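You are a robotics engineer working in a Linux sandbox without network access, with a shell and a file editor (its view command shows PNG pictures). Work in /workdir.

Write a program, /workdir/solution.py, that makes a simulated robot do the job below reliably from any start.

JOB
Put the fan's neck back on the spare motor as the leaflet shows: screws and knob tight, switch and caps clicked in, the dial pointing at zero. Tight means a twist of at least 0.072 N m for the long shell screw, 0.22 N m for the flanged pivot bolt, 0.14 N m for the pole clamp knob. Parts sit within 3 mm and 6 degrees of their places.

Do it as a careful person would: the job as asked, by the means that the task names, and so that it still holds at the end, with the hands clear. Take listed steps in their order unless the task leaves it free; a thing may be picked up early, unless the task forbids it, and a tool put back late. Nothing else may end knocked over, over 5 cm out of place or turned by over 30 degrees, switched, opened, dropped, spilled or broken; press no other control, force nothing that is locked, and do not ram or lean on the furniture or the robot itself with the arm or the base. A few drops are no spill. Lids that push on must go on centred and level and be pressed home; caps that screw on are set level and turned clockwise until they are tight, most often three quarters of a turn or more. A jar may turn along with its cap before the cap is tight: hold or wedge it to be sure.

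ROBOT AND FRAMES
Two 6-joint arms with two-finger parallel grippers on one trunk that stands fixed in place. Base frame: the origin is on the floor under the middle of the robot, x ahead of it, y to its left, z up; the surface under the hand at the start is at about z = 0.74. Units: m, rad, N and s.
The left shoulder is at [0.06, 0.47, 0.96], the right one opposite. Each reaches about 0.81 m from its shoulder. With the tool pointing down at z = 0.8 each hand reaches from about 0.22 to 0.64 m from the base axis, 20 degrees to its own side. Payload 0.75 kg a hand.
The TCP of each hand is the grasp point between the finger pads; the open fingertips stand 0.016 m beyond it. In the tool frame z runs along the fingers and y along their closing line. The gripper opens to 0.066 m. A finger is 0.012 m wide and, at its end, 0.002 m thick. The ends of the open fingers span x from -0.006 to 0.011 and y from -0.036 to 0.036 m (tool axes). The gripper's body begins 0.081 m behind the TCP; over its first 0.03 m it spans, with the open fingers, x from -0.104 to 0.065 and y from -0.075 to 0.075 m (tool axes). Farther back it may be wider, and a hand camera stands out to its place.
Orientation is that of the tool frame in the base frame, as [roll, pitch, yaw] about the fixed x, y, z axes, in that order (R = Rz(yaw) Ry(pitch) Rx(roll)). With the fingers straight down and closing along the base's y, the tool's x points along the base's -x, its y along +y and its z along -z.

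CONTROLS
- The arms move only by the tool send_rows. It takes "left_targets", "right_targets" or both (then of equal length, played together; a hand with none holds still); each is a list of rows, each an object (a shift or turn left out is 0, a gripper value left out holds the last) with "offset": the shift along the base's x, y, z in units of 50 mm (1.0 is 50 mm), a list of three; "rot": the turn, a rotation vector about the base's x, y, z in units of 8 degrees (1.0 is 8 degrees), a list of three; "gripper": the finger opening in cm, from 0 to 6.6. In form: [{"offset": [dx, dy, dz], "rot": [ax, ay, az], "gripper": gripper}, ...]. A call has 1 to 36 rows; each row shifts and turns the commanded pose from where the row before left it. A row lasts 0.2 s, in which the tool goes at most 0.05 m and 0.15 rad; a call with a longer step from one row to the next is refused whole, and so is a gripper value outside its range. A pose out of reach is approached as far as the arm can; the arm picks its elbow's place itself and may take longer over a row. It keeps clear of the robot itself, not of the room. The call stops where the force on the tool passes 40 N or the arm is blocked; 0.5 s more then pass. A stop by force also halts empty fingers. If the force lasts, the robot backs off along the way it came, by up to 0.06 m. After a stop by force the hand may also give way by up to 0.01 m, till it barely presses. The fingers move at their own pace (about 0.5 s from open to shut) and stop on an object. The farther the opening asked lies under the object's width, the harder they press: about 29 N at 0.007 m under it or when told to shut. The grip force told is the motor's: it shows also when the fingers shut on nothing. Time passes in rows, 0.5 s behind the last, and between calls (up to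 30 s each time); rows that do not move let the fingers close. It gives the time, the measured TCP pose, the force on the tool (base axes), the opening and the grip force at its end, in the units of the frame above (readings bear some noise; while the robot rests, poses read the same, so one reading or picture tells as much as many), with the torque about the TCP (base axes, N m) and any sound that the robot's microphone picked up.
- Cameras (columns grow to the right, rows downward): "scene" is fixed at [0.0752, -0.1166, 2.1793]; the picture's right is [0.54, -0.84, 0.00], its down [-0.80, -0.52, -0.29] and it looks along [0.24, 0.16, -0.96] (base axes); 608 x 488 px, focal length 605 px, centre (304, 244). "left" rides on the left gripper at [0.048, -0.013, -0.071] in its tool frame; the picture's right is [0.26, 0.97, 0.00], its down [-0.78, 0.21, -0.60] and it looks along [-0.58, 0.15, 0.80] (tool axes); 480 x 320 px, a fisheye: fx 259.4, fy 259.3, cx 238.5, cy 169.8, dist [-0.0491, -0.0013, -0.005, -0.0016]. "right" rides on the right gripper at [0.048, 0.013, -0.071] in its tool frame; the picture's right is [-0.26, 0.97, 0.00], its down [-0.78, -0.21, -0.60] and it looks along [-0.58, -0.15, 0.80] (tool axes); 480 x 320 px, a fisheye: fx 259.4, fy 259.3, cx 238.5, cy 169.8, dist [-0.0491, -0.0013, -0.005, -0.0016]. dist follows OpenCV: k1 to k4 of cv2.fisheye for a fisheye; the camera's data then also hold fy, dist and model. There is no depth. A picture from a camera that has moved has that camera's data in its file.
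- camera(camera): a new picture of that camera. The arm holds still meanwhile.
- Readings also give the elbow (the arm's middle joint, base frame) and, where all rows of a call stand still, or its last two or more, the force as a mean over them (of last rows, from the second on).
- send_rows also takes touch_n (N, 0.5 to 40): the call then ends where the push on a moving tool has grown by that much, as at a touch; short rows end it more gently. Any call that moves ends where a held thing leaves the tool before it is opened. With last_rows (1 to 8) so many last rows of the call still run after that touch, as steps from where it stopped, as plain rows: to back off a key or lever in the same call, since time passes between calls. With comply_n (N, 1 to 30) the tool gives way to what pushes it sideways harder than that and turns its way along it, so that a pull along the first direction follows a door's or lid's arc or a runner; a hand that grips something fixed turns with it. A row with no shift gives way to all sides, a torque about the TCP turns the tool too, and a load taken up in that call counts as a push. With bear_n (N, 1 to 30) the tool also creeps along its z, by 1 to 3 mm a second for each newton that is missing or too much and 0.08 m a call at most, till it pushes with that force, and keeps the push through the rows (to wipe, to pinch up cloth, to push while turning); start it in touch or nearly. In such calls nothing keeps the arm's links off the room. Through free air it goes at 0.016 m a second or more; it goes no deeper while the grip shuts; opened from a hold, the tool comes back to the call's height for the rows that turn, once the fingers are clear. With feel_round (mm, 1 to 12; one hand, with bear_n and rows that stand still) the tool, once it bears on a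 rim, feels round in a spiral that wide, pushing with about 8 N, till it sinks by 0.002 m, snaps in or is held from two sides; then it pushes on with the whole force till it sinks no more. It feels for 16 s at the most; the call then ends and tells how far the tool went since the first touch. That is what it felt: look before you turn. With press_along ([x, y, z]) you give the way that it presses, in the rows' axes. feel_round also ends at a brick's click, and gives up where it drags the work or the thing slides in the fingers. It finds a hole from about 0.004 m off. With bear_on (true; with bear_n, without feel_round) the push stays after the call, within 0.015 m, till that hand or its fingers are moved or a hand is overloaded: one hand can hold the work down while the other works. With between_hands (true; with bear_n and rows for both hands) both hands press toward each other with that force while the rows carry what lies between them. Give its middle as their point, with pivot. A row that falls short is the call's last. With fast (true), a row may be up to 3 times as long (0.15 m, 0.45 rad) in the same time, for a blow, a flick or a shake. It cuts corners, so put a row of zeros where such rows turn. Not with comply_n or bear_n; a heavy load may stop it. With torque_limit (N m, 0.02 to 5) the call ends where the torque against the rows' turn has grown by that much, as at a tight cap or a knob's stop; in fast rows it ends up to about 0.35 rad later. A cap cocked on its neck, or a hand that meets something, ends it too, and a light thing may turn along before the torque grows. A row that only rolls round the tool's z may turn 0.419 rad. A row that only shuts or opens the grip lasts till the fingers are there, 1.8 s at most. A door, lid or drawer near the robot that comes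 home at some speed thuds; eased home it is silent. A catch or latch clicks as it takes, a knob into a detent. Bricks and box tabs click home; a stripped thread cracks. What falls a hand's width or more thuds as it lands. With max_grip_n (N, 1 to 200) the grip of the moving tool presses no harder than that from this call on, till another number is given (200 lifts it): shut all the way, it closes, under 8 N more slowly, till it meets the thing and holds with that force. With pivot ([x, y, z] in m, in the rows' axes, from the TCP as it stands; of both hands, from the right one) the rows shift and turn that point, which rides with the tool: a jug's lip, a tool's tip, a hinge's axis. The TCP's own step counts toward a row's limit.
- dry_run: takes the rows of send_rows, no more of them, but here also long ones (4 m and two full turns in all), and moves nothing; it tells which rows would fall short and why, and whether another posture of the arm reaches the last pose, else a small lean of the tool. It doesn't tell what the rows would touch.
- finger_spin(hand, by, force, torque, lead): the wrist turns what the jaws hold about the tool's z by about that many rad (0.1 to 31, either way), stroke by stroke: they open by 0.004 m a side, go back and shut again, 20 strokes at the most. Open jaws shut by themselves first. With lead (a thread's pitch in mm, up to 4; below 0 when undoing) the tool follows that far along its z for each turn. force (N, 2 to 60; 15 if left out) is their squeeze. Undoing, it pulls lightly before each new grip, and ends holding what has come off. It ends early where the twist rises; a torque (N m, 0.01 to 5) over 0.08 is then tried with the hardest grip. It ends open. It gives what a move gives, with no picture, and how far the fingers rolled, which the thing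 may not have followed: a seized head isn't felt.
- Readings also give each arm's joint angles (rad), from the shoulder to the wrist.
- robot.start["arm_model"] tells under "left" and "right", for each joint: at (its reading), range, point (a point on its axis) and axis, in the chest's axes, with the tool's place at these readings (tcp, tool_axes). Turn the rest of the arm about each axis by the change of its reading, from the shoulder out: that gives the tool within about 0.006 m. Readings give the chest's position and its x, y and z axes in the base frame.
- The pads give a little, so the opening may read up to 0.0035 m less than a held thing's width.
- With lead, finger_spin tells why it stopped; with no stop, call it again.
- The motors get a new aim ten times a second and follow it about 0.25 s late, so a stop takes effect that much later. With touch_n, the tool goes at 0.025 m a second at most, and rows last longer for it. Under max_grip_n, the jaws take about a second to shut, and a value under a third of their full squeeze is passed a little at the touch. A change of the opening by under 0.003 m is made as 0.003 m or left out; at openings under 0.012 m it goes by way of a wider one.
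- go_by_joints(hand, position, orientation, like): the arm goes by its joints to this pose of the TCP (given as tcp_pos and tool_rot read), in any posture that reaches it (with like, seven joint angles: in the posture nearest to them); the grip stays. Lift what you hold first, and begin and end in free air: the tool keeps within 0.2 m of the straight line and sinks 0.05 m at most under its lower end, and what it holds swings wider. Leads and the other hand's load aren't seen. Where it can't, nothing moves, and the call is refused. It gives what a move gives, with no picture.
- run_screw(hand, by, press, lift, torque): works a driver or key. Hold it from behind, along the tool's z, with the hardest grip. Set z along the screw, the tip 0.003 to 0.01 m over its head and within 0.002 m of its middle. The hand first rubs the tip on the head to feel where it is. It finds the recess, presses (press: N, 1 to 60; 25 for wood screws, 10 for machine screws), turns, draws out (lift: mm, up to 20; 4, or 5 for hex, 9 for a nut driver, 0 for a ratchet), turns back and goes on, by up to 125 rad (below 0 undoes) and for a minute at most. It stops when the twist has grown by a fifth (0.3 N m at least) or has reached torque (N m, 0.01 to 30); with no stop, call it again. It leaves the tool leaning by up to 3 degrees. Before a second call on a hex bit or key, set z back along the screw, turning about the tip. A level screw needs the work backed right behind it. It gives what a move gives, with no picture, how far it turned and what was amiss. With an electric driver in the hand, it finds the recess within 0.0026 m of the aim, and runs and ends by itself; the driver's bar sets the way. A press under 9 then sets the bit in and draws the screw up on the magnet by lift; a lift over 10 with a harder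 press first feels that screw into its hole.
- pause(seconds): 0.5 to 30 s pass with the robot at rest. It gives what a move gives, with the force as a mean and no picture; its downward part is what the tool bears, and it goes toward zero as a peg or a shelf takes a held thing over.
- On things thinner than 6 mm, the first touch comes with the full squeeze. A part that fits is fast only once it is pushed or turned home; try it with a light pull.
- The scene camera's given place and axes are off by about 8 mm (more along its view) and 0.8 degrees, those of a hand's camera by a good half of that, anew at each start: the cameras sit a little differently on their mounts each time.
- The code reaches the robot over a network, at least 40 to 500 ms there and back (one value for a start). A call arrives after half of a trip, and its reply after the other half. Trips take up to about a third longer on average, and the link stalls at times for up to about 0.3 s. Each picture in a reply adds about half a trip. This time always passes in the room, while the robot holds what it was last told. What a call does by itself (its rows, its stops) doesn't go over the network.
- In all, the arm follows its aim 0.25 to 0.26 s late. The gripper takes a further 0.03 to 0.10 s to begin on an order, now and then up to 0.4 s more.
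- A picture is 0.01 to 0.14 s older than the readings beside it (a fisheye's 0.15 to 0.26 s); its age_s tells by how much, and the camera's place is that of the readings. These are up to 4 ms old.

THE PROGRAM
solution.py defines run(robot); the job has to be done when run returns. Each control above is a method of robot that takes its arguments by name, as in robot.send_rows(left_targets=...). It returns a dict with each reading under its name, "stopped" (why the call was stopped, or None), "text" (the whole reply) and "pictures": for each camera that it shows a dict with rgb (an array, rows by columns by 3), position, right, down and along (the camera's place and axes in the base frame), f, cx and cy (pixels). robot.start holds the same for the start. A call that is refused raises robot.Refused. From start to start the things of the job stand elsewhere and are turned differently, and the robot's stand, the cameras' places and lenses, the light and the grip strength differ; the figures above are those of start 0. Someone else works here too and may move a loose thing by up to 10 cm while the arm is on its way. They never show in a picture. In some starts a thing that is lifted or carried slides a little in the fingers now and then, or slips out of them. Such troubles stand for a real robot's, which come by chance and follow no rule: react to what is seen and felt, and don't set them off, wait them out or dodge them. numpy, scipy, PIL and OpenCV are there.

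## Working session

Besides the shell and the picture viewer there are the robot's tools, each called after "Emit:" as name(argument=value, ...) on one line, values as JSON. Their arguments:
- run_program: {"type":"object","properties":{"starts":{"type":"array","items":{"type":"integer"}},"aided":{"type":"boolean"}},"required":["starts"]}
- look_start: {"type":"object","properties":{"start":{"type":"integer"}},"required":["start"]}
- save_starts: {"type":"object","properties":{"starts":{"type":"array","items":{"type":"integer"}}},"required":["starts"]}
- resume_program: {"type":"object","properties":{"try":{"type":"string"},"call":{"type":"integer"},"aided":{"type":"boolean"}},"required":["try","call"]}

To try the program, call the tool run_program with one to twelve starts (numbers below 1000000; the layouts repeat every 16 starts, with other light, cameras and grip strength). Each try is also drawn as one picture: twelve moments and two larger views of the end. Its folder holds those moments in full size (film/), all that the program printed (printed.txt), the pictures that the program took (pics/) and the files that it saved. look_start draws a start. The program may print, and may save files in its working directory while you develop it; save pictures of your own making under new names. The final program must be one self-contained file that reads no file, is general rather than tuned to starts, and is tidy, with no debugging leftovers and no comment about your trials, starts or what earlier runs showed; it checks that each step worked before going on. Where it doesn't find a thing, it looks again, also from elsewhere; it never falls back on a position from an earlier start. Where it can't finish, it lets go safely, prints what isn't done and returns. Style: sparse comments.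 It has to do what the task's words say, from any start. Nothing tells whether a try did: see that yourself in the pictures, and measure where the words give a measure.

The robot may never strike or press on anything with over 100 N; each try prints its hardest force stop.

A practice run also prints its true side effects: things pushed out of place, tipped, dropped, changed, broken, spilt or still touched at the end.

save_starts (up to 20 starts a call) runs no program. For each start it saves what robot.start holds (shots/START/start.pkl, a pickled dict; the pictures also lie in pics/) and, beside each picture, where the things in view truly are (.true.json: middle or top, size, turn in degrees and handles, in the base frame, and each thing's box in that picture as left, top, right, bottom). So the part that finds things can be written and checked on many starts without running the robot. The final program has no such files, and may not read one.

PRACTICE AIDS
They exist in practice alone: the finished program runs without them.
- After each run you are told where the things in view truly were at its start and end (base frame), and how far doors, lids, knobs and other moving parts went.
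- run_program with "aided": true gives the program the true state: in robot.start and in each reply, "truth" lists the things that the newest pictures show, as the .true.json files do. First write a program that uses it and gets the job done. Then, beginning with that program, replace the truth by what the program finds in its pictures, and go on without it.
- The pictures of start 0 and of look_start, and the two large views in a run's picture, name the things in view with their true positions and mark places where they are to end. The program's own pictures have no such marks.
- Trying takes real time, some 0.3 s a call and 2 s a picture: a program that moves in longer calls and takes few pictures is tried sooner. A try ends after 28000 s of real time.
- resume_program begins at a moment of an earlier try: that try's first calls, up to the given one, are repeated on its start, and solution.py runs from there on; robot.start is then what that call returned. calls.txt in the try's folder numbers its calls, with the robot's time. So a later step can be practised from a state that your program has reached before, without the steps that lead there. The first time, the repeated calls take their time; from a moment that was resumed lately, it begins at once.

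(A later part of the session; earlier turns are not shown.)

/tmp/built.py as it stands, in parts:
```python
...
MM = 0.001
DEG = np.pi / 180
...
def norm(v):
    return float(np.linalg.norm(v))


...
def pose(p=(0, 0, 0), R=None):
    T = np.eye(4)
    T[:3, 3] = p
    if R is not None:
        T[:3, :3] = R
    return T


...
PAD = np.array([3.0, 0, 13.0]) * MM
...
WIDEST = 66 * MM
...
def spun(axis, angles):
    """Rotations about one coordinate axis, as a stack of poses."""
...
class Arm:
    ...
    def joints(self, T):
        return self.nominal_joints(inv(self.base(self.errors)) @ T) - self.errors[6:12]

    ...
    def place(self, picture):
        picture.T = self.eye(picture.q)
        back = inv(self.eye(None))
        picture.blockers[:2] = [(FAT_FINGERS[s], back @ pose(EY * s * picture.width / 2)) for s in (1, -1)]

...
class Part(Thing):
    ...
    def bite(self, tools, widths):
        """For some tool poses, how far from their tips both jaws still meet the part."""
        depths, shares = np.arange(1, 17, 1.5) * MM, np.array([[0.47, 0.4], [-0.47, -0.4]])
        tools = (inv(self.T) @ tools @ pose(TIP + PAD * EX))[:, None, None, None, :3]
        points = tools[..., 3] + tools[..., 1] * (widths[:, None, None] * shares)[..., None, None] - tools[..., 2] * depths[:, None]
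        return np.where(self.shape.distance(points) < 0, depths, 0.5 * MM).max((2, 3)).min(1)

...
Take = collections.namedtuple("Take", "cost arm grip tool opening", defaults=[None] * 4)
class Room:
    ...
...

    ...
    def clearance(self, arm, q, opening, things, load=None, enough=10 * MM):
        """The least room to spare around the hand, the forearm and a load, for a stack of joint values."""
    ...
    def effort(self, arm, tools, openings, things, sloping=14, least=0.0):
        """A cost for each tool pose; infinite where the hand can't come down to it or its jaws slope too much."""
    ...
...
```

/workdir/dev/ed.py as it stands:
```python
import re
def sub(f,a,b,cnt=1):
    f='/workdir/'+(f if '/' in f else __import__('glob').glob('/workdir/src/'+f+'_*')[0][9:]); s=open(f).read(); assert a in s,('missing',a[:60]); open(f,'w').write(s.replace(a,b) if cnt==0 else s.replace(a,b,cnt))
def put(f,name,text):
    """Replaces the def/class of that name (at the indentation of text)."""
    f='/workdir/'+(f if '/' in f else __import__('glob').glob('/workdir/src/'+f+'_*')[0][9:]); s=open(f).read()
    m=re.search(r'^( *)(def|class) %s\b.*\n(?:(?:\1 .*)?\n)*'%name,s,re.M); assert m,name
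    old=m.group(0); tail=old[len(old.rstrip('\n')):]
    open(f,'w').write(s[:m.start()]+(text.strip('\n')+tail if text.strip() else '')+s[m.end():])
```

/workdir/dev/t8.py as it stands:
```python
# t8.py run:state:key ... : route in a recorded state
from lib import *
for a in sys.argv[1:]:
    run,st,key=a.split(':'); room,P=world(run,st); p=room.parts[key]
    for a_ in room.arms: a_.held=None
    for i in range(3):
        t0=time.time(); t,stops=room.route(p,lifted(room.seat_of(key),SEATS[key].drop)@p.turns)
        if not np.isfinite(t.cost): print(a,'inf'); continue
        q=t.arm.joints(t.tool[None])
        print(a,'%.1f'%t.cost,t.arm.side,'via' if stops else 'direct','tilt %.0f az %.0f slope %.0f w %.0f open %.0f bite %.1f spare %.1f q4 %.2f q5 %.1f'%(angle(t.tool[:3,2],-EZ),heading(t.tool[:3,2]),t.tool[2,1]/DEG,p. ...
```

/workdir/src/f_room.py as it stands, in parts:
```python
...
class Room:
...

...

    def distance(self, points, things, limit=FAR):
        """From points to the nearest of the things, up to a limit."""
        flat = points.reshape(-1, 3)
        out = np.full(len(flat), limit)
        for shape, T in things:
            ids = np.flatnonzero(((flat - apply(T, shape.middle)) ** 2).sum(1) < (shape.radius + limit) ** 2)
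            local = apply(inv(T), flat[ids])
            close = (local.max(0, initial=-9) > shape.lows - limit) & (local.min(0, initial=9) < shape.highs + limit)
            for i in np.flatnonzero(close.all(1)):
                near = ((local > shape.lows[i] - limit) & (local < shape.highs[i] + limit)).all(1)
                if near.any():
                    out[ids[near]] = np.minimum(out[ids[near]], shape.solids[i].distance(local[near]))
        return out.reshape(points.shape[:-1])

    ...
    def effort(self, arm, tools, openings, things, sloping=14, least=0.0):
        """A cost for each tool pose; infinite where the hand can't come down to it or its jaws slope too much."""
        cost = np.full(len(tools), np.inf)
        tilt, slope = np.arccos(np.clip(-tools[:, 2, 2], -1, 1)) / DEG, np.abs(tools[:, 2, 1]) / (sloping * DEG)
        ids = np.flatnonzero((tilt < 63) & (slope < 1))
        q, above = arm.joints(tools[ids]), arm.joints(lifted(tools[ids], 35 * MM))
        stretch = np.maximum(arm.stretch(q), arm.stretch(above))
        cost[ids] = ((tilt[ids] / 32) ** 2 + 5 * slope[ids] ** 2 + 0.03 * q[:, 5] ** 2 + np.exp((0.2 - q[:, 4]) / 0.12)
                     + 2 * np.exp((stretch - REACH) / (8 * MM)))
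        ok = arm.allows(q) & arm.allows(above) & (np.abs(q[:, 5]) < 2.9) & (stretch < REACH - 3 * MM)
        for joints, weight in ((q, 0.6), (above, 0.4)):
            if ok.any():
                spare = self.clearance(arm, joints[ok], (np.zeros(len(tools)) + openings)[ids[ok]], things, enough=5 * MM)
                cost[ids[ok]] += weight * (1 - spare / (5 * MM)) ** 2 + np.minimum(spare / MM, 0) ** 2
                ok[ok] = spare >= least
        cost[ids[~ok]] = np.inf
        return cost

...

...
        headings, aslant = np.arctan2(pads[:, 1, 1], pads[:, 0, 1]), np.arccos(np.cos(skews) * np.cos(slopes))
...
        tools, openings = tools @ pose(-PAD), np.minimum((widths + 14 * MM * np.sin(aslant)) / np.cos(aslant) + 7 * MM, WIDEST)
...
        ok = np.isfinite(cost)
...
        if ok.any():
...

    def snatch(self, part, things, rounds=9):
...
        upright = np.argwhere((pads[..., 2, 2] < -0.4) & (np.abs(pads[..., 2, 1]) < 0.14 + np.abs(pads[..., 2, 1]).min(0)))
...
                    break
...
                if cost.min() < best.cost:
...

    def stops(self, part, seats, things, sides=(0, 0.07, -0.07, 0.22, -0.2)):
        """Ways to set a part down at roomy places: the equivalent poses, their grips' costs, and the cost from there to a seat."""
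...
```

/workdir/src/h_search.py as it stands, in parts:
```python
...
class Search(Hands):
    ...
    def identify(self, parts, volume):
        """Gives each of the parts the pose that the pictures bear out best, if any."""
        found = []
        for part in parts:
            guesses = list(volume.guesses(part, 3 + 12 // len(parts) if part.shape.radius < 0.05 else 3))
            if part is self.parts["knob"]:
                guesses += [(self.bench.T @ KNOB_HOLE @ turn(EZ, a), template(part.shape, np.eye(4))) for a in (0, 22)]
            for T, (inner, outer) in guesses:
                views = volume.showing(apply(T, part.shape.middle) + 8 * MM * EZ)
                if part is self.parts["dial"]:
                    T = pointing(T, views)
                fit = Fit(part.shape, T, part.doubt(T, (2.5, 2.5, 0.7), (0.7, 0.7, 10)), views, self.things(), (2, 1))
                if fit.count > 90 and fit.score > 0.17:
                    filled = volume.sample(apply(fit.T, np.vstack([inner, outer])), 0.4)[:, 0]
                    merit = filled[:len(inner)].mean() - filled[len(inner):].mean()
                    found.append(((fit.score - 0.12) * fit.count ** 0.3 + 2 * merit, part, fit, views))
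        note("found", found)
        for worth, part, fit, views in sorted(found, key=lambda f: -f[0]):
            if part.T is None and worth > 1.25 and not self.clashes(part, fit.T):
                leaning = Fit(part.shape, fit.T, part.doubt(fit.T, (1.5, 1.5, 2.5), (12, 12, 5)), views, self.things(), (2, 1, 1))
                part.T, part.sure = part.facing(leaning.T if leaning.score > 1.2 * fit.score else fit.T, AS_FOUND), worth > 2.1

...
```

```bash
cd /workdir/dev; export OMP_NUM_THREADS=1 OPENBLAS_NUM_THREADS=1; cat /tmp/t3.txt | cut -c1-220; pkill -f t3.py; python - <<'E'
from ed import *
put('f','snatch','''
    def snatch(self, part, things, rounds=9):
        """The cheapest way found to take a part, be it askew or off its middle, which will do for moving it to a better place."""
        pads, best = (part.T @ part.turns)[:, None] @ part.grips @ pose(PAD), Take(25)
        upright = np.argwhere((pads[..., 2, 2] < -0.4) & (np.abs(pads[..., 2, 1]) < 0.14 + np.abs(pads[..., 2, 1]).min(0)))
        for arm in sorted(self.free_arms(), key=lambda arm: norm(arm.shoulder - part.T[:3, 3])) if len(upright) else ():
            picks, changes = upright[:0], np.zeros((0, 5))
            for tries in range(rounds):
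                if best.cost < 1.5 + 0.4 * tries:
                    break
                varied = np.repeat(changes, 20, 0) + self.random.normal(0, 0.12, (20 * len(changes), 5))
                picks = np.vstack([np.repeat(picks, 20, 0), self.random.choice(upright, 1500 if len(picks) or not tries else 20000)])
                changes = np.vstack([np.clip(varied, -1, 1), self.random.uniform(-1, 1, (len(picks) - len(varied), 5)) ** (1 if tries else 3)])
                cost, tools, openings = self.snatch_costs(arm, part, pads[tuple(picks.T)], picks[:, 1], changes, things)
                if cost.min() < best.cost:
                    best = Take(cost.min(), arm, *(values[cost.argmin()] for values in (picks[:, 1], tools, openings)))
                kept = cost.argsort()[:min(np.isfinite(cost).sum(), 25)]
                picks, changes = picks[kept], changes[kept]
        return best if best.arm else Take(np.inf)
''')
sub('f','''    def snatch(self''','''    def snatch_costs(self, arm, part, pads, grips, changes, things):
        """Costs, tool poses and openings for grips that are skewed, sloped, pitched and shifted by shares of what they bear."""
        skews, slopes, widths = changes[:, 0] * part.askews[grips] * DEG, changes[:, 1] * 30 * DEG, part.widths[grips]
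        headings, aslant = np.arctan2(pads[:, 1, 1], pads[:, 0, 1]), np.arccos(np.cos(skews) * np.cos(slopes))
        tools = spun(2, headings + skews) @ spun(1, slopes) @ spun(2, -headings) @ pads @ spun(1, changes[:, 2] * 6 * DEG)
        tools[:, :3, 3] = pads[:, :3, 3] + (tools[:, :3, 0] * changes[:, 3:4] + tools[:, :3, 2] * changes[:, 4:]) * widths[:, None] / 4
        tools, openings = tools @ pose(-PAD), np.minimum((widths + 14 * MM * np.sin(aslant)) / np.cos(aslant) + 7 * MM, WIDEST)
        cost = self.effort(arm, tools, openings, [*things, (part.shape, part.T)], 32, -15 * MM)
        ok = np.isfinite(cost)
        cost += part.dislikes[grips] + (skews / 0.45) ** 2 + 2 * (changes[:, 3:] ** 2).sum(1)
        cost[ok] += (5 * MM / part.bite(tools[ok], widths[ok])) ** 2
        ok = cost < cost.min() + 5
        if ok.any():
            cost[ok] += np.minimum((self.clearance(arm, arm.joints(tools[ok]), widths[ok], things, enough=1 * MM) / MM - 1) ** 2, 5)
        return cost, tools, openings

    def snatch(self''')
sub('f','''weight * (1 - spare / (5 * MM)) ** 2''','''weight * (1 - spare / (5 * MM)) ** 2 + np.minimum(spare / MM, 0) ** 2''')
sub('f','''    def distance(self, points, things''','''    def free_arms(self):
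        return [arm for arm in self.arms if arm.held is None]

    def distance(self, points, things''')
sub('h','''        found = []
        for arm in self.arms:
            draws''','''        found = []
        for arm in self.free_arms():
            draws''')
E
python t8.py 035_start103:knob:knob 035_start108:sleeve:sleeve 035_start100:washer:screw2
```

```text
0 EARLY bolt 4.5 8.0 4.5 L4/4 swit:L11[s8+2]/11L45/45(2) term:R32[s10+3]/32L0/0(2) 59.1s
1 27.6s
2 54.8s
3 29.5s
4 17.2s
5 EARLY bolt 10.7 inf 10.7 L29[s26+8]*/25 138.2s
6 capa:L22[s0+11]/23L0/0(3) bolt:L46[s15+8]*/45L34/38(10) 41.4s
7 knob:R53[s6+5]/8L29/23(5) 31.4s
8 slee:L33[s14+4]/31L0/0(5) 38.4s
9 swit:L11[s11+3]/11L45/45(2) 31.3s
10 swit:R7[s7+2]/7L45/45(2) capa:R15[s4+1]/16L0/0(1) slee:R37[s0+3]*/38L0/0(3) 42.8s
11 35.4s
12 swit:L9[s5+1]/9L45/45(2) slee:L47[s13+5]*/20L0/0(9) 39.9s
13 31.2s
14 swit:L24[s11+3]/25L45/45(2) capa:L38[s7+1]/38L0/0(2) 44.8s
15 39.9s
035_start103:knob:knob 7.1 right via tilt 53 az 19 slope 14 w 30 open 41 bite 4.0 spare 1.3 q4 0.48 q5 1.4 [-4.9  -0.71  8.69] 4.8s
035_start103:knob:knob 13.0 right via tilt 58 az 21 slope -13 w 30 open 41 bite 5.5 spare -1.8 q4 0.42 q5 1.1 [-0.39 -0.31  8.56] 4.6s
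035_start103:knob:knob 9.1 right via tilt 54 az 19 slope 20 w 30 open 44 bite 4.0 spare 1.3 q4 0.47 q5 1.6 [-3.81 -0.97  7.33] 4.8s
035_start108:sleeve:sleeve 9.1 left via tilt 51 az -11 slope 21 w 52 open 66 bite 4.0 spare 1.7 q4 0.64 q5 1.5 [-7.23 -3.58  4.09] 10.8s
035_start108:sleeve:sleeve 7.6 left via tilt 49 az -10 slope 18 w 52 open 66 bite 4.0 spare 1.5 q4 0.67 q5 1.5 [-9.   -0.52  3.02] 11.7s
035_start108:sleeve:sleeve 7.9 left via tilt 50 az -9 slope -18 w 52 open 66 bite 4.0 spare 1.8 q4 0.69 q5 -1.6 [-10.08   0.22   2.57] 10.8s
035_start100:washer:screw2 9.9 left via tilt 15 az 143 slope 15 w 8 open 19 bite 4.0 spare -0.7 q4 1.11 q5 -1.6 [-11.97 -15.8    1.87] 9.2s
035_start100:washer:screw2 9.9 left via tilt 16 az 140 slope 15 w 8 open 20 bite 4.0 spare -0.8 q4 1.12 q5 -1.6 [-12.06 -15.87   1.76] 9.4s
035_start100:washer:screw2 10.0 left via tilt 15 az 146 slope 15 w 8 open 19 bite 4.0 spare -0.8 q4 1.11 q5 -1.6 [-12.06 -15.93   1.89] 8.9s
```

```bash
cd /workdir; ls; wc -l src/*; cat src/g_hands.py
```

```text
cases
dev
pics
runs
shots
solution.py
src
src_031
src_033
src_034
src_035
start0
v
   307 src/a_geom.py
   194 src/b_shapes.py
   194 src/c_vision.py
   360 src/d_arm.py
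   158 src/e_parts.py
   199 src/f_room.py
   207 src/g_hands.py
   338 src/h_search.py
   230 src/i_driver.py
   208 src/j_job.py
  2395 total


# ---------------------------------------------------------------- taking and setting down

EMPTY = 1.5 * MM


def peck(misses):
    """How far aside to aim after so many misses."""
    return turn(EZ, 137.5 * misses)[:3, 0] * 0.6 * MM * max(misses % 16 - 2, 0) ** 0.5


class Hands(Room):
    """Looks, takes parts and sets them down."""

    def parked(self, arm):
        return arm.nominal_joints(pose([0.3, arm.shoulder[1], TABLE + 0.27]) @ DOWN)

    def go(self, arm, T, opening=None):
        for other in self.arms:
            if other is not arm and other.held is None:
                self.park(other)
        q = arm.joints(T)
        if not arm.allows(q):
            raise Trouble("that lies out of reach")
        self.travel(arm, q, opening)

    def park(self, arm):
        if np.abs(arm.q - self.parked(arm))[:3].max() > 0.1:
            self.travel(arm, np.r_[self.parked(arm)[:5], np.clip(arm.q[5], -0.5, 0.5)])

    def sight_bench(self, picture):
        arm = picture.arm
        arm.place(picture)
        search = WIDE_SEARCH if len(arm.sightings) < 10 else {}
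        return arm.learn(picture, self.bench.T, arm.compare(picture, self.bench.shape, self.bench.T, self.things(self.bench), **search))

    def look(self, arm):
        picture = arm.picture()
        if arm.held is not None:
            picture.blockers.append((arm.held.shape, inv(arm.eye(None)) @ arm.grasp))
        self.sight_bench(picture)
        return picture

    def refine(self, part, pictures, mm, degrees, blurs=(2, 1)):
        fit = Fit(part.shape, part.T, part.doubt(part.T, mm, degrees, rolled=10), pictures, self.things(part), blurs)
        note("refine", part, pictures, fit)
        if fit.count > 20 and fit.score > 0.25:
            part.T = fit.T
        return fit

    def check_grasp(self, arm, picture, *guesses):
        """Measures how the held part sits in the fingers. It may have slid there, a big part farther than a small one."""
        def fitted(grasp, blurs, mm, degrees):
            return Fit(part.shape, tool @ grasp, part.doubt(grasp, mm, degrees, PAD), [picture], self.things(), blurs)

        def merit(fit):
            between_pads = part.shape.distance(apply(inv(fit.T) @ tool, pads)).min(1).max() < 1.5 * MM
            return (fit.score - 0.1) * min(fit.count, 1.2 * usual) ** 0.5 * between_pads

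        part, tool, slide = arm.held, arm.true(picture.q), min(arm.width / (10 * MM), 2.5)
        pads = np.array([HAND[:18:2, :3] + EY * side * arm.width / 2 for side in (1, -1)])
        picture.blockers.pop()
        fit = fitted(arm.grasp, (2, 1), (0.3 * slide + 0.1, 0.25, 0.3 * slide + 0.1), (1.2, 2.5, 1.5))
        usual = max(fit.count, 40)
        far = [shift(z=z * slide) @ about(PAD, EY * a * DEG) @ arm.grasp for z, a in ((-2.4, 0), (2.4, 0), (4.8, 0), (0, -18), (0, 18))]
        for grasps, odds in (((arm.grasp, *guesses), 1.2), (far, 1.4)):
            slid = max((fitted(grasp, (3, 2, 1), (slide - 0.3, 0.3, slide - 0.3), (1.7 * slide, 10, 2.5)) for grasp in grasps), key=merit)
            if merit(slid) > odds * merit(fit) + 0.5:
                fit = slid
        note("grasp", part, [picture], fit, tool @ arm.grasp)
        if fit.count > 15 and fit.score > 0.2:
            arm.grasp = inv(tool) @ fit.T
        elif arm.width < EMPTY:
            raise Trouble(f"the {part.name} isn't in the fingers")
        picture.blockers.append((part.shape, inv(arm.eye(None)) @ arm.grasp))

    def seat_of(self, key):
        seat = SEATS[key]
        return self.parts.get(seat.base, self.bench).T @ seat.T

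    def check_seat(self, arm, key):
        """Measures afresh what the hand holds and the shell that bears a part's seat."""
        picture = self.look(arm)
        if arm.held is not None:
            self.check_grasp(arm, picture)
        if SEATS[key].base:
            self.refine(self.parts[SEATS[key].base], [picture], (0.4, 0.7, 0.2), 0.3)
        return picture

    def hover(self, arm, T, opening, least=25 * MM):
        """The lowest pose over T from which the hand can travel."""
        load = None if arm.held is None else apply(arm.grasp, arm.held.points)
        poses = np.array([lifted(T, h) for h in least + np.arange(0, 60, 5) * MM])
        q = arm.joints(poses)
        ok = arm.allows(q)
        if not ok.any():
            raise Trouble("that lies out of reach")
        return poses[ok][self.clearance(arm, q[ok], opening, self.things(), load, 18 * MM).argmax()]

    def stance(self, point, tip=TIP, hover=30 * MM, arms=None, roll=0.0):
        """The arm and the pose with which a tip of the tool reaches a point most upright."""
        aslant = pose(R=rot(np.cross(unit(tip + EZ * self.busy.links[2]), EZ))) @ pose(-tip)
        for lean in np.arange(0, 30, 0.5):
            for arm in sorted(arms or self.arms, key=lambda arm: norm(point - arm.shoulder)):
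                T = pose(point) @ turn(EZ, heading(point - arm.shoulder)) @ turn(EY, -lean) @ DOWN @ spun(2, roll) @ aslant
                if arm.stretch(arm.joints(lifted(T, hover))) < REACH - 3 * MM:
                    return arm, T
        raise Trouble("that lies out of reach")

    def roomiest(self, arm, T, least, most, things, enough=2 * MM):
        """The widest opening for which the fingers have room."""
        openings = np.minimum(np.linspace(most, least, 7), WIDEST)
        return openings[self.clearance(arm, np.tile(arm.joints(T), (7, 1)), openings, things, enough=enough).round(4).argmax()]

    def come_down(self, arm, T, above, point=PAD, opening=None, within=0.45 * MM):
        """Stops a height over T, from where a dip takes a point of the tool to its place."""
        q = arm.joints(T)
        before = arm.true(q + np.eye(6)[1] * above / arm.jacobian(q, point)[2, 1])
        if arm.height(before) > 12 * MM:
            arm.glide(lifted(before, 8 * MM), 12 * MM, opening=opening)
        if opening is not None or norm(apply(before - arm.tool, point)) > 2.5 * MM:
            arm.glide(before, 3 * MM, opening=opening)
        arm.settle(T, point, within)
        note("settled", arm, T, point)

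    def take(self, part, take):
        arm, before, width = take.arm, part.T, part.widths[take.grip]
        above = self.hover(arm, take.tool, take.opening, 30 * MM)
        self.go(arm, above, self.roomiest(arm, above, take.opening, WIDEST, self.things(), 15 * MM))
        if self.refine(part, [self.look(arm)], (1.5, 1.5, 0.5), (0.7, 0.7, 3)).score < 0.19:
            raise Trouble(f"the {part.name} isn't where it was")
        T = part.T @ inv(before) @ take.tool
        if part.fold > 4 or not arm.allows(arm.joints(T)):
            T = pose(apply(T, PAD) - apply(take.tool, PAD)) @ take.tool
        opening = self.roomiest(arm, T, take.opening - 2 * MM, take.opening + 9 * MM, self.things(part))
        self.come_down(arm, T, 5 * MM, opening=opening, within=0.7 * MM)
        arm.dip(T)
        arm.grip(0)
        note("gripped", arm, T, PAD)
        if arm.width < 0.5 * width - 4 * MM or arm.width > take.opening:
            raise Trouble(f"the {part.name} isn't in the fingers")
        lying = inv(arm.tool) @ part.T
        grip = max(part.turns @ part.grips[take.grip], key=lambda grip: np.trace(lying @ grip))
        arm.held, arm.grasp = part, pose((apply(lying @ grip, PAD) - PAD) * [1, 0, 1]) @ inv(grip)
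        if self.distance(apply(part.T, part.points), [(self.bench.shape, self.bench.T)]).min() < -3 * MM:
            arm.draw_out(18 * MM, 3 * MM)
        arm.glide(self.hover(arm, T, width, 30 * MM), 10 * MM, rest=1)
        self.check_grasp(arm, self.look(arm), lying)

    def placing(self, arm, poses, lead, costs=0, leans=(2, 4, 6)):
        """The handiest of some poses for the held part, or None. At need it leans about its point `lead`, as if turned in the fingers."""
        for lean, rise in ((0, 1), (0, 4), *((lean, 4) for lean in leans)):
            tools = np.concatenate([poses @ inv(arm.grasp) @ about(apply(arm.grasp, lead), EY * way * lean * DEG) for way in (1, -1)])
            cost = self.effort(arm, lifted(tools, rise * MM), arm.width + 4 * MM, self.things(), 35).reshape(2, -1) + costs
            if np.isfinite(cost).any():
                return tools[(cost.ravel() + 0.05 * np.abs(arm.joints(tools)[:, 5] - arm.q[5])).argmin()] @ arm.grasp
        return None

    def sink(self, arm, depth, point=PAD, pace=4 * MM):
        """Lowers the tool straight by a depth, or till it bears."""
        T = lifted(arm.tool, -depth)
        for _ in range(20):
            left = arm.height(T)
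            if left < 4 * MM or arm.bears():
                break
            arm.glide(lifted(T, max(left - pace, 2 * MM)), 2 * MM, free=False)
            note("sink", arm, T, PAD)
        return arm.dip(T, point, 2)

    def press(self, arm, force, point):
        """Bears straight down through a point of the tool till a click or a force, then eases off."""
        aim = arm.aim
        with contextlib.suppress(Trouble):
            for _ in range(8):
                missing = force - arm.force[2]
                if missing < 1.5 or arm.clicked:
                    break
                arm.play([arm.aim - arm.jacobian(arm.q, point)[2] * min(0.8 * missing, 10) / STIFFNESS])
                note("press", arm, arm.tool, PAD)
            arm.play([aim])

    def withdraw(self, arm):
        """Opens the jaws a little, lifts them clear and opens them as far as there is room."""
        T = arm.tool
        arm.grip(self.roomiest(arm, T, arm.width + 6 * MM, arm.width + 14 * MM, self.things()))
        if arm.held is not None:
            arm.held.T, arm.held = T @ arm.grasp, None
        above = self.hover(arm, T, WIDEST, 25 * MM)
        arm.glide(above, 8 * MM)
        arm.grip(self.roomiest(arm, above, arm.width, WIDEST, self.things(), 10 * MM))

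    def set_down(self, arm, stops):
        """Sets the held part down at the best of the stops, and makes sure of how it lies."""
        part, (poses, _, remaining) = arm.held, stops
        costs = np.repeat(np.minimum(remaining, 30), part.fold)
        goal = self.placing(arm, np.concatenate(poses), part.shape.middle, costs, (4, 8, 15, 25, 40, 60))
        T = self.stance(poses[0, 0, :3, 3], arms=[arm])[1] if goal is None else goal @ inv(arm.grasp)
        jaws = HAND[:, :3] + HAND[:, 3:4] * EY * arm.width
        T = lifted(T, TABLE - min(apply(T @ arm.grasp, part.points)[:, 2].min(), apply(T, jaws)[:, 2].min()))
        self.go(arm, self.hover(arm, T, arm.width))
        self.come_down(arm, T, 5 * MM, within=3 * MM)
        arm.dip(lifted(T, -1 * MM), ticks=2)
        self.withdraw(arm)
        part.T = part.settled(part.T, TABLE)
        if self.refine(part, [self.look(arm)], (2, 2, 0.1), (0.1, 0.1, 5)).score < 0.25:
            raise Trouble(f"the {part.name} doesn't lie as it was set down")
```

```bash
cd /workdir; cat src/j_job.py
```

```text
# ---------------------------------------------------------------- the job

PUSH = 32
TIGHTENED_AFTER = dict(screw2=("screw1", "screw2"), bolt=("bolt",))


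class Job(Driving):
    def insert(self, arm, key, goal):
        """Sets the held part into its seat, feeling round for it where it doesn't go in; tells whether it did."""
        part, seat = arm.held, SEATS[key]
        spin = max(part.turns, key=lambda spin: np.trace(inv(goal) @ self.seat_of(key) @ spin))
        self.go(arm, self.hover(arm, goal @ inv(arm.grasp), arm.width, seat.entry - seat.drop + 18 * MM))
        arm.clicked = False
        for _ in range(12):
            self.check_seat(arm, key)
            goal = self.placing(arm, pose(peck(part.misses) + EZ * seat.drop) @ self.seat_of(key) @ spin[None], seat.lead)
            if goal is None:
                break
            T, lead = lifted(goal, -seat.drop) @ inv(arm.grasp), apply(arm.grasp, seat.lead)
            self.come_down(arm, lifted(T, seat.entry), 4 * MM, lead)
            note("picture", arm)
            arm.dip(lifted(T, seat.entry - 2.5 * MM), lead, 2)
            self.sink(arm, arm.height(T, lead) - (seat.drop or -1.5 * MM), lead)
            note("inserted", arm, T, lead)
            if arm.clicked or arm.height(T, lead) < seat.inside:
                if seat.push:
                    self.press(arm, PUSH, lead)
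                    note("inserted", arm, T, lead)
                self.withdraw(arm)
                part.T, part.wound = self.seat_of(key) @ spin, 0
                return True
            part.misses += 1
            arm.glide(lifted(T, seat.entry + 8 * MM))
        arm.glide(self.hover(arm, arm.tool, arm.width, 10 * MM))
        return False

    def press_home(self, key):
        """Presses on a part's top with the fingertips; tells whether it clicked."""
        height, opening = SEATS[key].push
        arm, T = self.stance(apply(self.seat_of(key), EZ * height))
        self.go(arm, self.hover(arm, T, opening), opening)
        self.come_down(arm, T, 8 * MM, TIP, within=1 * MM)
        arm.clicked = False
        self.sink(arm, 10 * MM, TIP)
        self.press(arm, PUSH, TIP)
        note("inserted", arm, T, TIP)
        self.withdraw(arm)
        return arm.clicked

    def seated(self, arm, key):
        """Looks whether a part sits in its place, in doubt from other sides too; if not, its pose is what the pictures show."""
        part, seat, pictures = self.parts[key], SEATS[key], [self.look(arm)]
        T = lifted(part.T, seat.drop * bool(seat.thread))
        for again in (True, False):
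            home, astray = (Fit(part.shape, T, part.doubt(T, *doubt), pictures, self.things(part), (3, 2, 1))
                            for doubt in (((0.6, 0.6, 0.6 + 2 * bool(seat.thread)), 1), (3, 6)))
            note("refine", part, pictures, home)
            note("refine", part, pictures, astray)
            near = norm(apply(astray.T - T, part.shape.middle)) < 2.5 * MM and angle(astray.T[:3, 2], T[:3, 2]) < 5
            good = home.score > max(0.15, 0.75 * astray.score) or near and astray.score > 0.2
            if good or not again:
                part.T = home.T if good else astray.T
                return good
            top = np.r_[apply(T, part.shape.middle)[:2], apply(T, part.points)[:, 2].max() + 15 * MM]
            pictures += self.tour(top[None], np.ones(1), 2, 0.12)

    def confirm(self, arm, key):
        self.parts[key].fitted = self.seated(arm, key) and (not SEATS[key].push or self.press_home(key))
        return self.parts[key].fitted

    def seats(self, key):
        return lifted(self.seat_of(key), SEATS[key].drop) @ self.parts[key].turns

    def advance(self, key):
        """Moves a part one leg toward its seat; tells whether it is in there now."""
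        part, seat = self.parts[key], SEATS[key]
        if part.fitted:
            return True
        if part.T is None:
            self.regain(part)
        take, stops = self.route(part, self.seats(key))
        note("route", part, take, stops)
        if not np.isfinite(take.cost):
            return self.make_room(key)
        self.take(part, take)
        goal = None if stops else self.placing(take.arm, self.seats(key), seat.lead)
        if goal is None or not self.insert(take.arm, key, goal):
            self.set_down(take.arm, stops or self.stops(part, self.seats(key), self.things()))
            return False
        part.fitted = take.arm.clicked
        return part.fitted or self.confirm(take.arm, key)

    def move_aside(self, key, obstacles=()):
        part = self.parts[key]
        take = self.snatch(part, self.things(part))
        note("route", part, take, True)
        if not np.isfinite(take.cost):
            return self.make_room(key)
        things = [*self.things(), *obstacles]
        self.take(part, take)
        poses, there, _ = self.stops(part, part.T[None], things, (0.3, 0.38, -0.25))
        self.set_down(take.arm, (poses, there, 3 * (poses[:, 0, 2, 2] != part.stays[0][2, 2])))
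        return True

    def make_room(self, key):
        """Moves the loose part aside that lies nearest to one which can't be taken."""
        part = self.parts[key]
        gaps = {k: self.distance(apply(part.T, part.points), [(p.shape, p.T)]).min() for k, p in self.parts.items()
                if p is not part and p.T is not None and not p.fitted and k not in SCREW_HOLES}
        for other in sorted(gaps, key=gaps.get):
            if gaps[other] < FAR and np.isfinite(self.snatch(self.parts[other], self.things(self.parts[other])).cost):
                self.persist(other, self.move_aside)
                return False
        raise Trouble(f"there is no way to take the {part.name}")

    def clear_cradle(self):
        """Moves the parts aside that the shells would come to stand over."""
        lower = self.seat_of("lower")
        shells = [(self.parts["lower"].shape, lower), (self.parts["upper"].shape, lower @ SEATS["upper"].T)]
        fixed = self.things(*self.parts.values())
        for key, part in self.parts.items():
            if part.T is None or part.fitted or key in ("lower", *SCREW_HOLES):
                continue
            if self.distance(apply(part.T, part.points), shells, 0.13).min() < 0.12:
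                later = self.snatch(part, fixed + shells[:1 + (SEATS[key].base != "lower")], 4)
                if later.cost > self.snatch(part, fixed, 4).cost + 2:
                    self.persist(key, functools.partial(self.move_aside, obstacles=shells))

    def recover(self, key):
        """Frees the hands after a mishap, and finds the part again."""
        part, arm = self.parts[key], self.busy
        holders = [arm for arm in self.arms if arm.held is self.driver]
        if holders:
            if holders[0].width < EMPTY:
                raise Trouble("the screwdriver has dropped")
            if holders == [arm]:
                arm.rise(12 * MM)
            return
        if arm.held is not None:
            arm.grip(0)
            if arm.width > EMPTY:
                arm.glide(self.hover(arm, arm.tool, arm.width, 10 * MM))
                self.check_grasp(arm, self.look(arm))
                return self.set_down(arm, self.stops(part, self.seats(key), self.things()))
        self.withdraw(arm)
        if part.T is not None and not part.fitted and norm(apply(part.T - self.seat_of(key), part.shape.middle)[:2]) < 8 * MM:
            part.T = max(self.seat_of(key) @ part.turns, key=lambda T: np.trace(inv(T) @ part.T))
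            self.confirm(arm, key)
        if not part.fitted:
            self.regain(part)

    def persist(self, key, step):
        """Repeats a step till it tells that it is done, recovering from mishaps between."""
        mishaps, troubled = [], False
        note("key", key)
        for _ in range(12):
            try:
                if troubled:
                    self.recover(key)
                troubled = False
                if step(key):
                    return
            except (Trouble, self.robot.Refused) as trouble:
                note("TROUBLE", trouble)
                mishaps.append(trouble)
                troubled = True
                if len(mishaps) > 4:
                    break
        raise Trouble(mishaps[-1] if mishaps else f"the {self.parts[key].name} doesn't go into its place")

    def mount(self, key):
        return self.advance(key) and (not SEATS[key].thread or self.twirl(key))

    def fit_part(self, key):
        if key == "lower":
            self.clear_cradle()
        self.persist(key, self.mount)
        for fastener in TIGHTENED_AFTER.get(key, ()):
            note("snapshot", "drive_" + fastener)
            self.persist(fastener, self.drive)
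        self.persist(key, lambda _: self.stow_driver())

    def clear_hands(self):
        """Puts away whatever the hands hold, and takes them clear of the work."""
        with contextlib.suppress(Trouble, self.robot.Refused):
            self.stow_driver()
        for arm in sorted(self.arms, key=lambda arm: arm is not self.busy):
            self.busy = arm
            with contextlib.suppress(Trouble, self.robot.Refused):
                if arm.held is not None:
                    self.set_down(arm, self.stops(arm.held, arm.held.T[None], self.things()))
            with contextlib.suppress(Trouble, self.robot.Refused):
                self.park(arm)


def run(robot):
    job, steps = Job(robot), list(SEATS)
    try:
        job.survey()
        while steps:
            job.fit_part(steps[0])
            steps.pop(0)
        print("The neck is on the motor.")
    except (Trouble, robot.Refused) as trouble:
        print(f"Stopped: {trouble}. Not done: {', '.join(job.parts[key].name for key in steps)}.")
    job.clear_hands()
```

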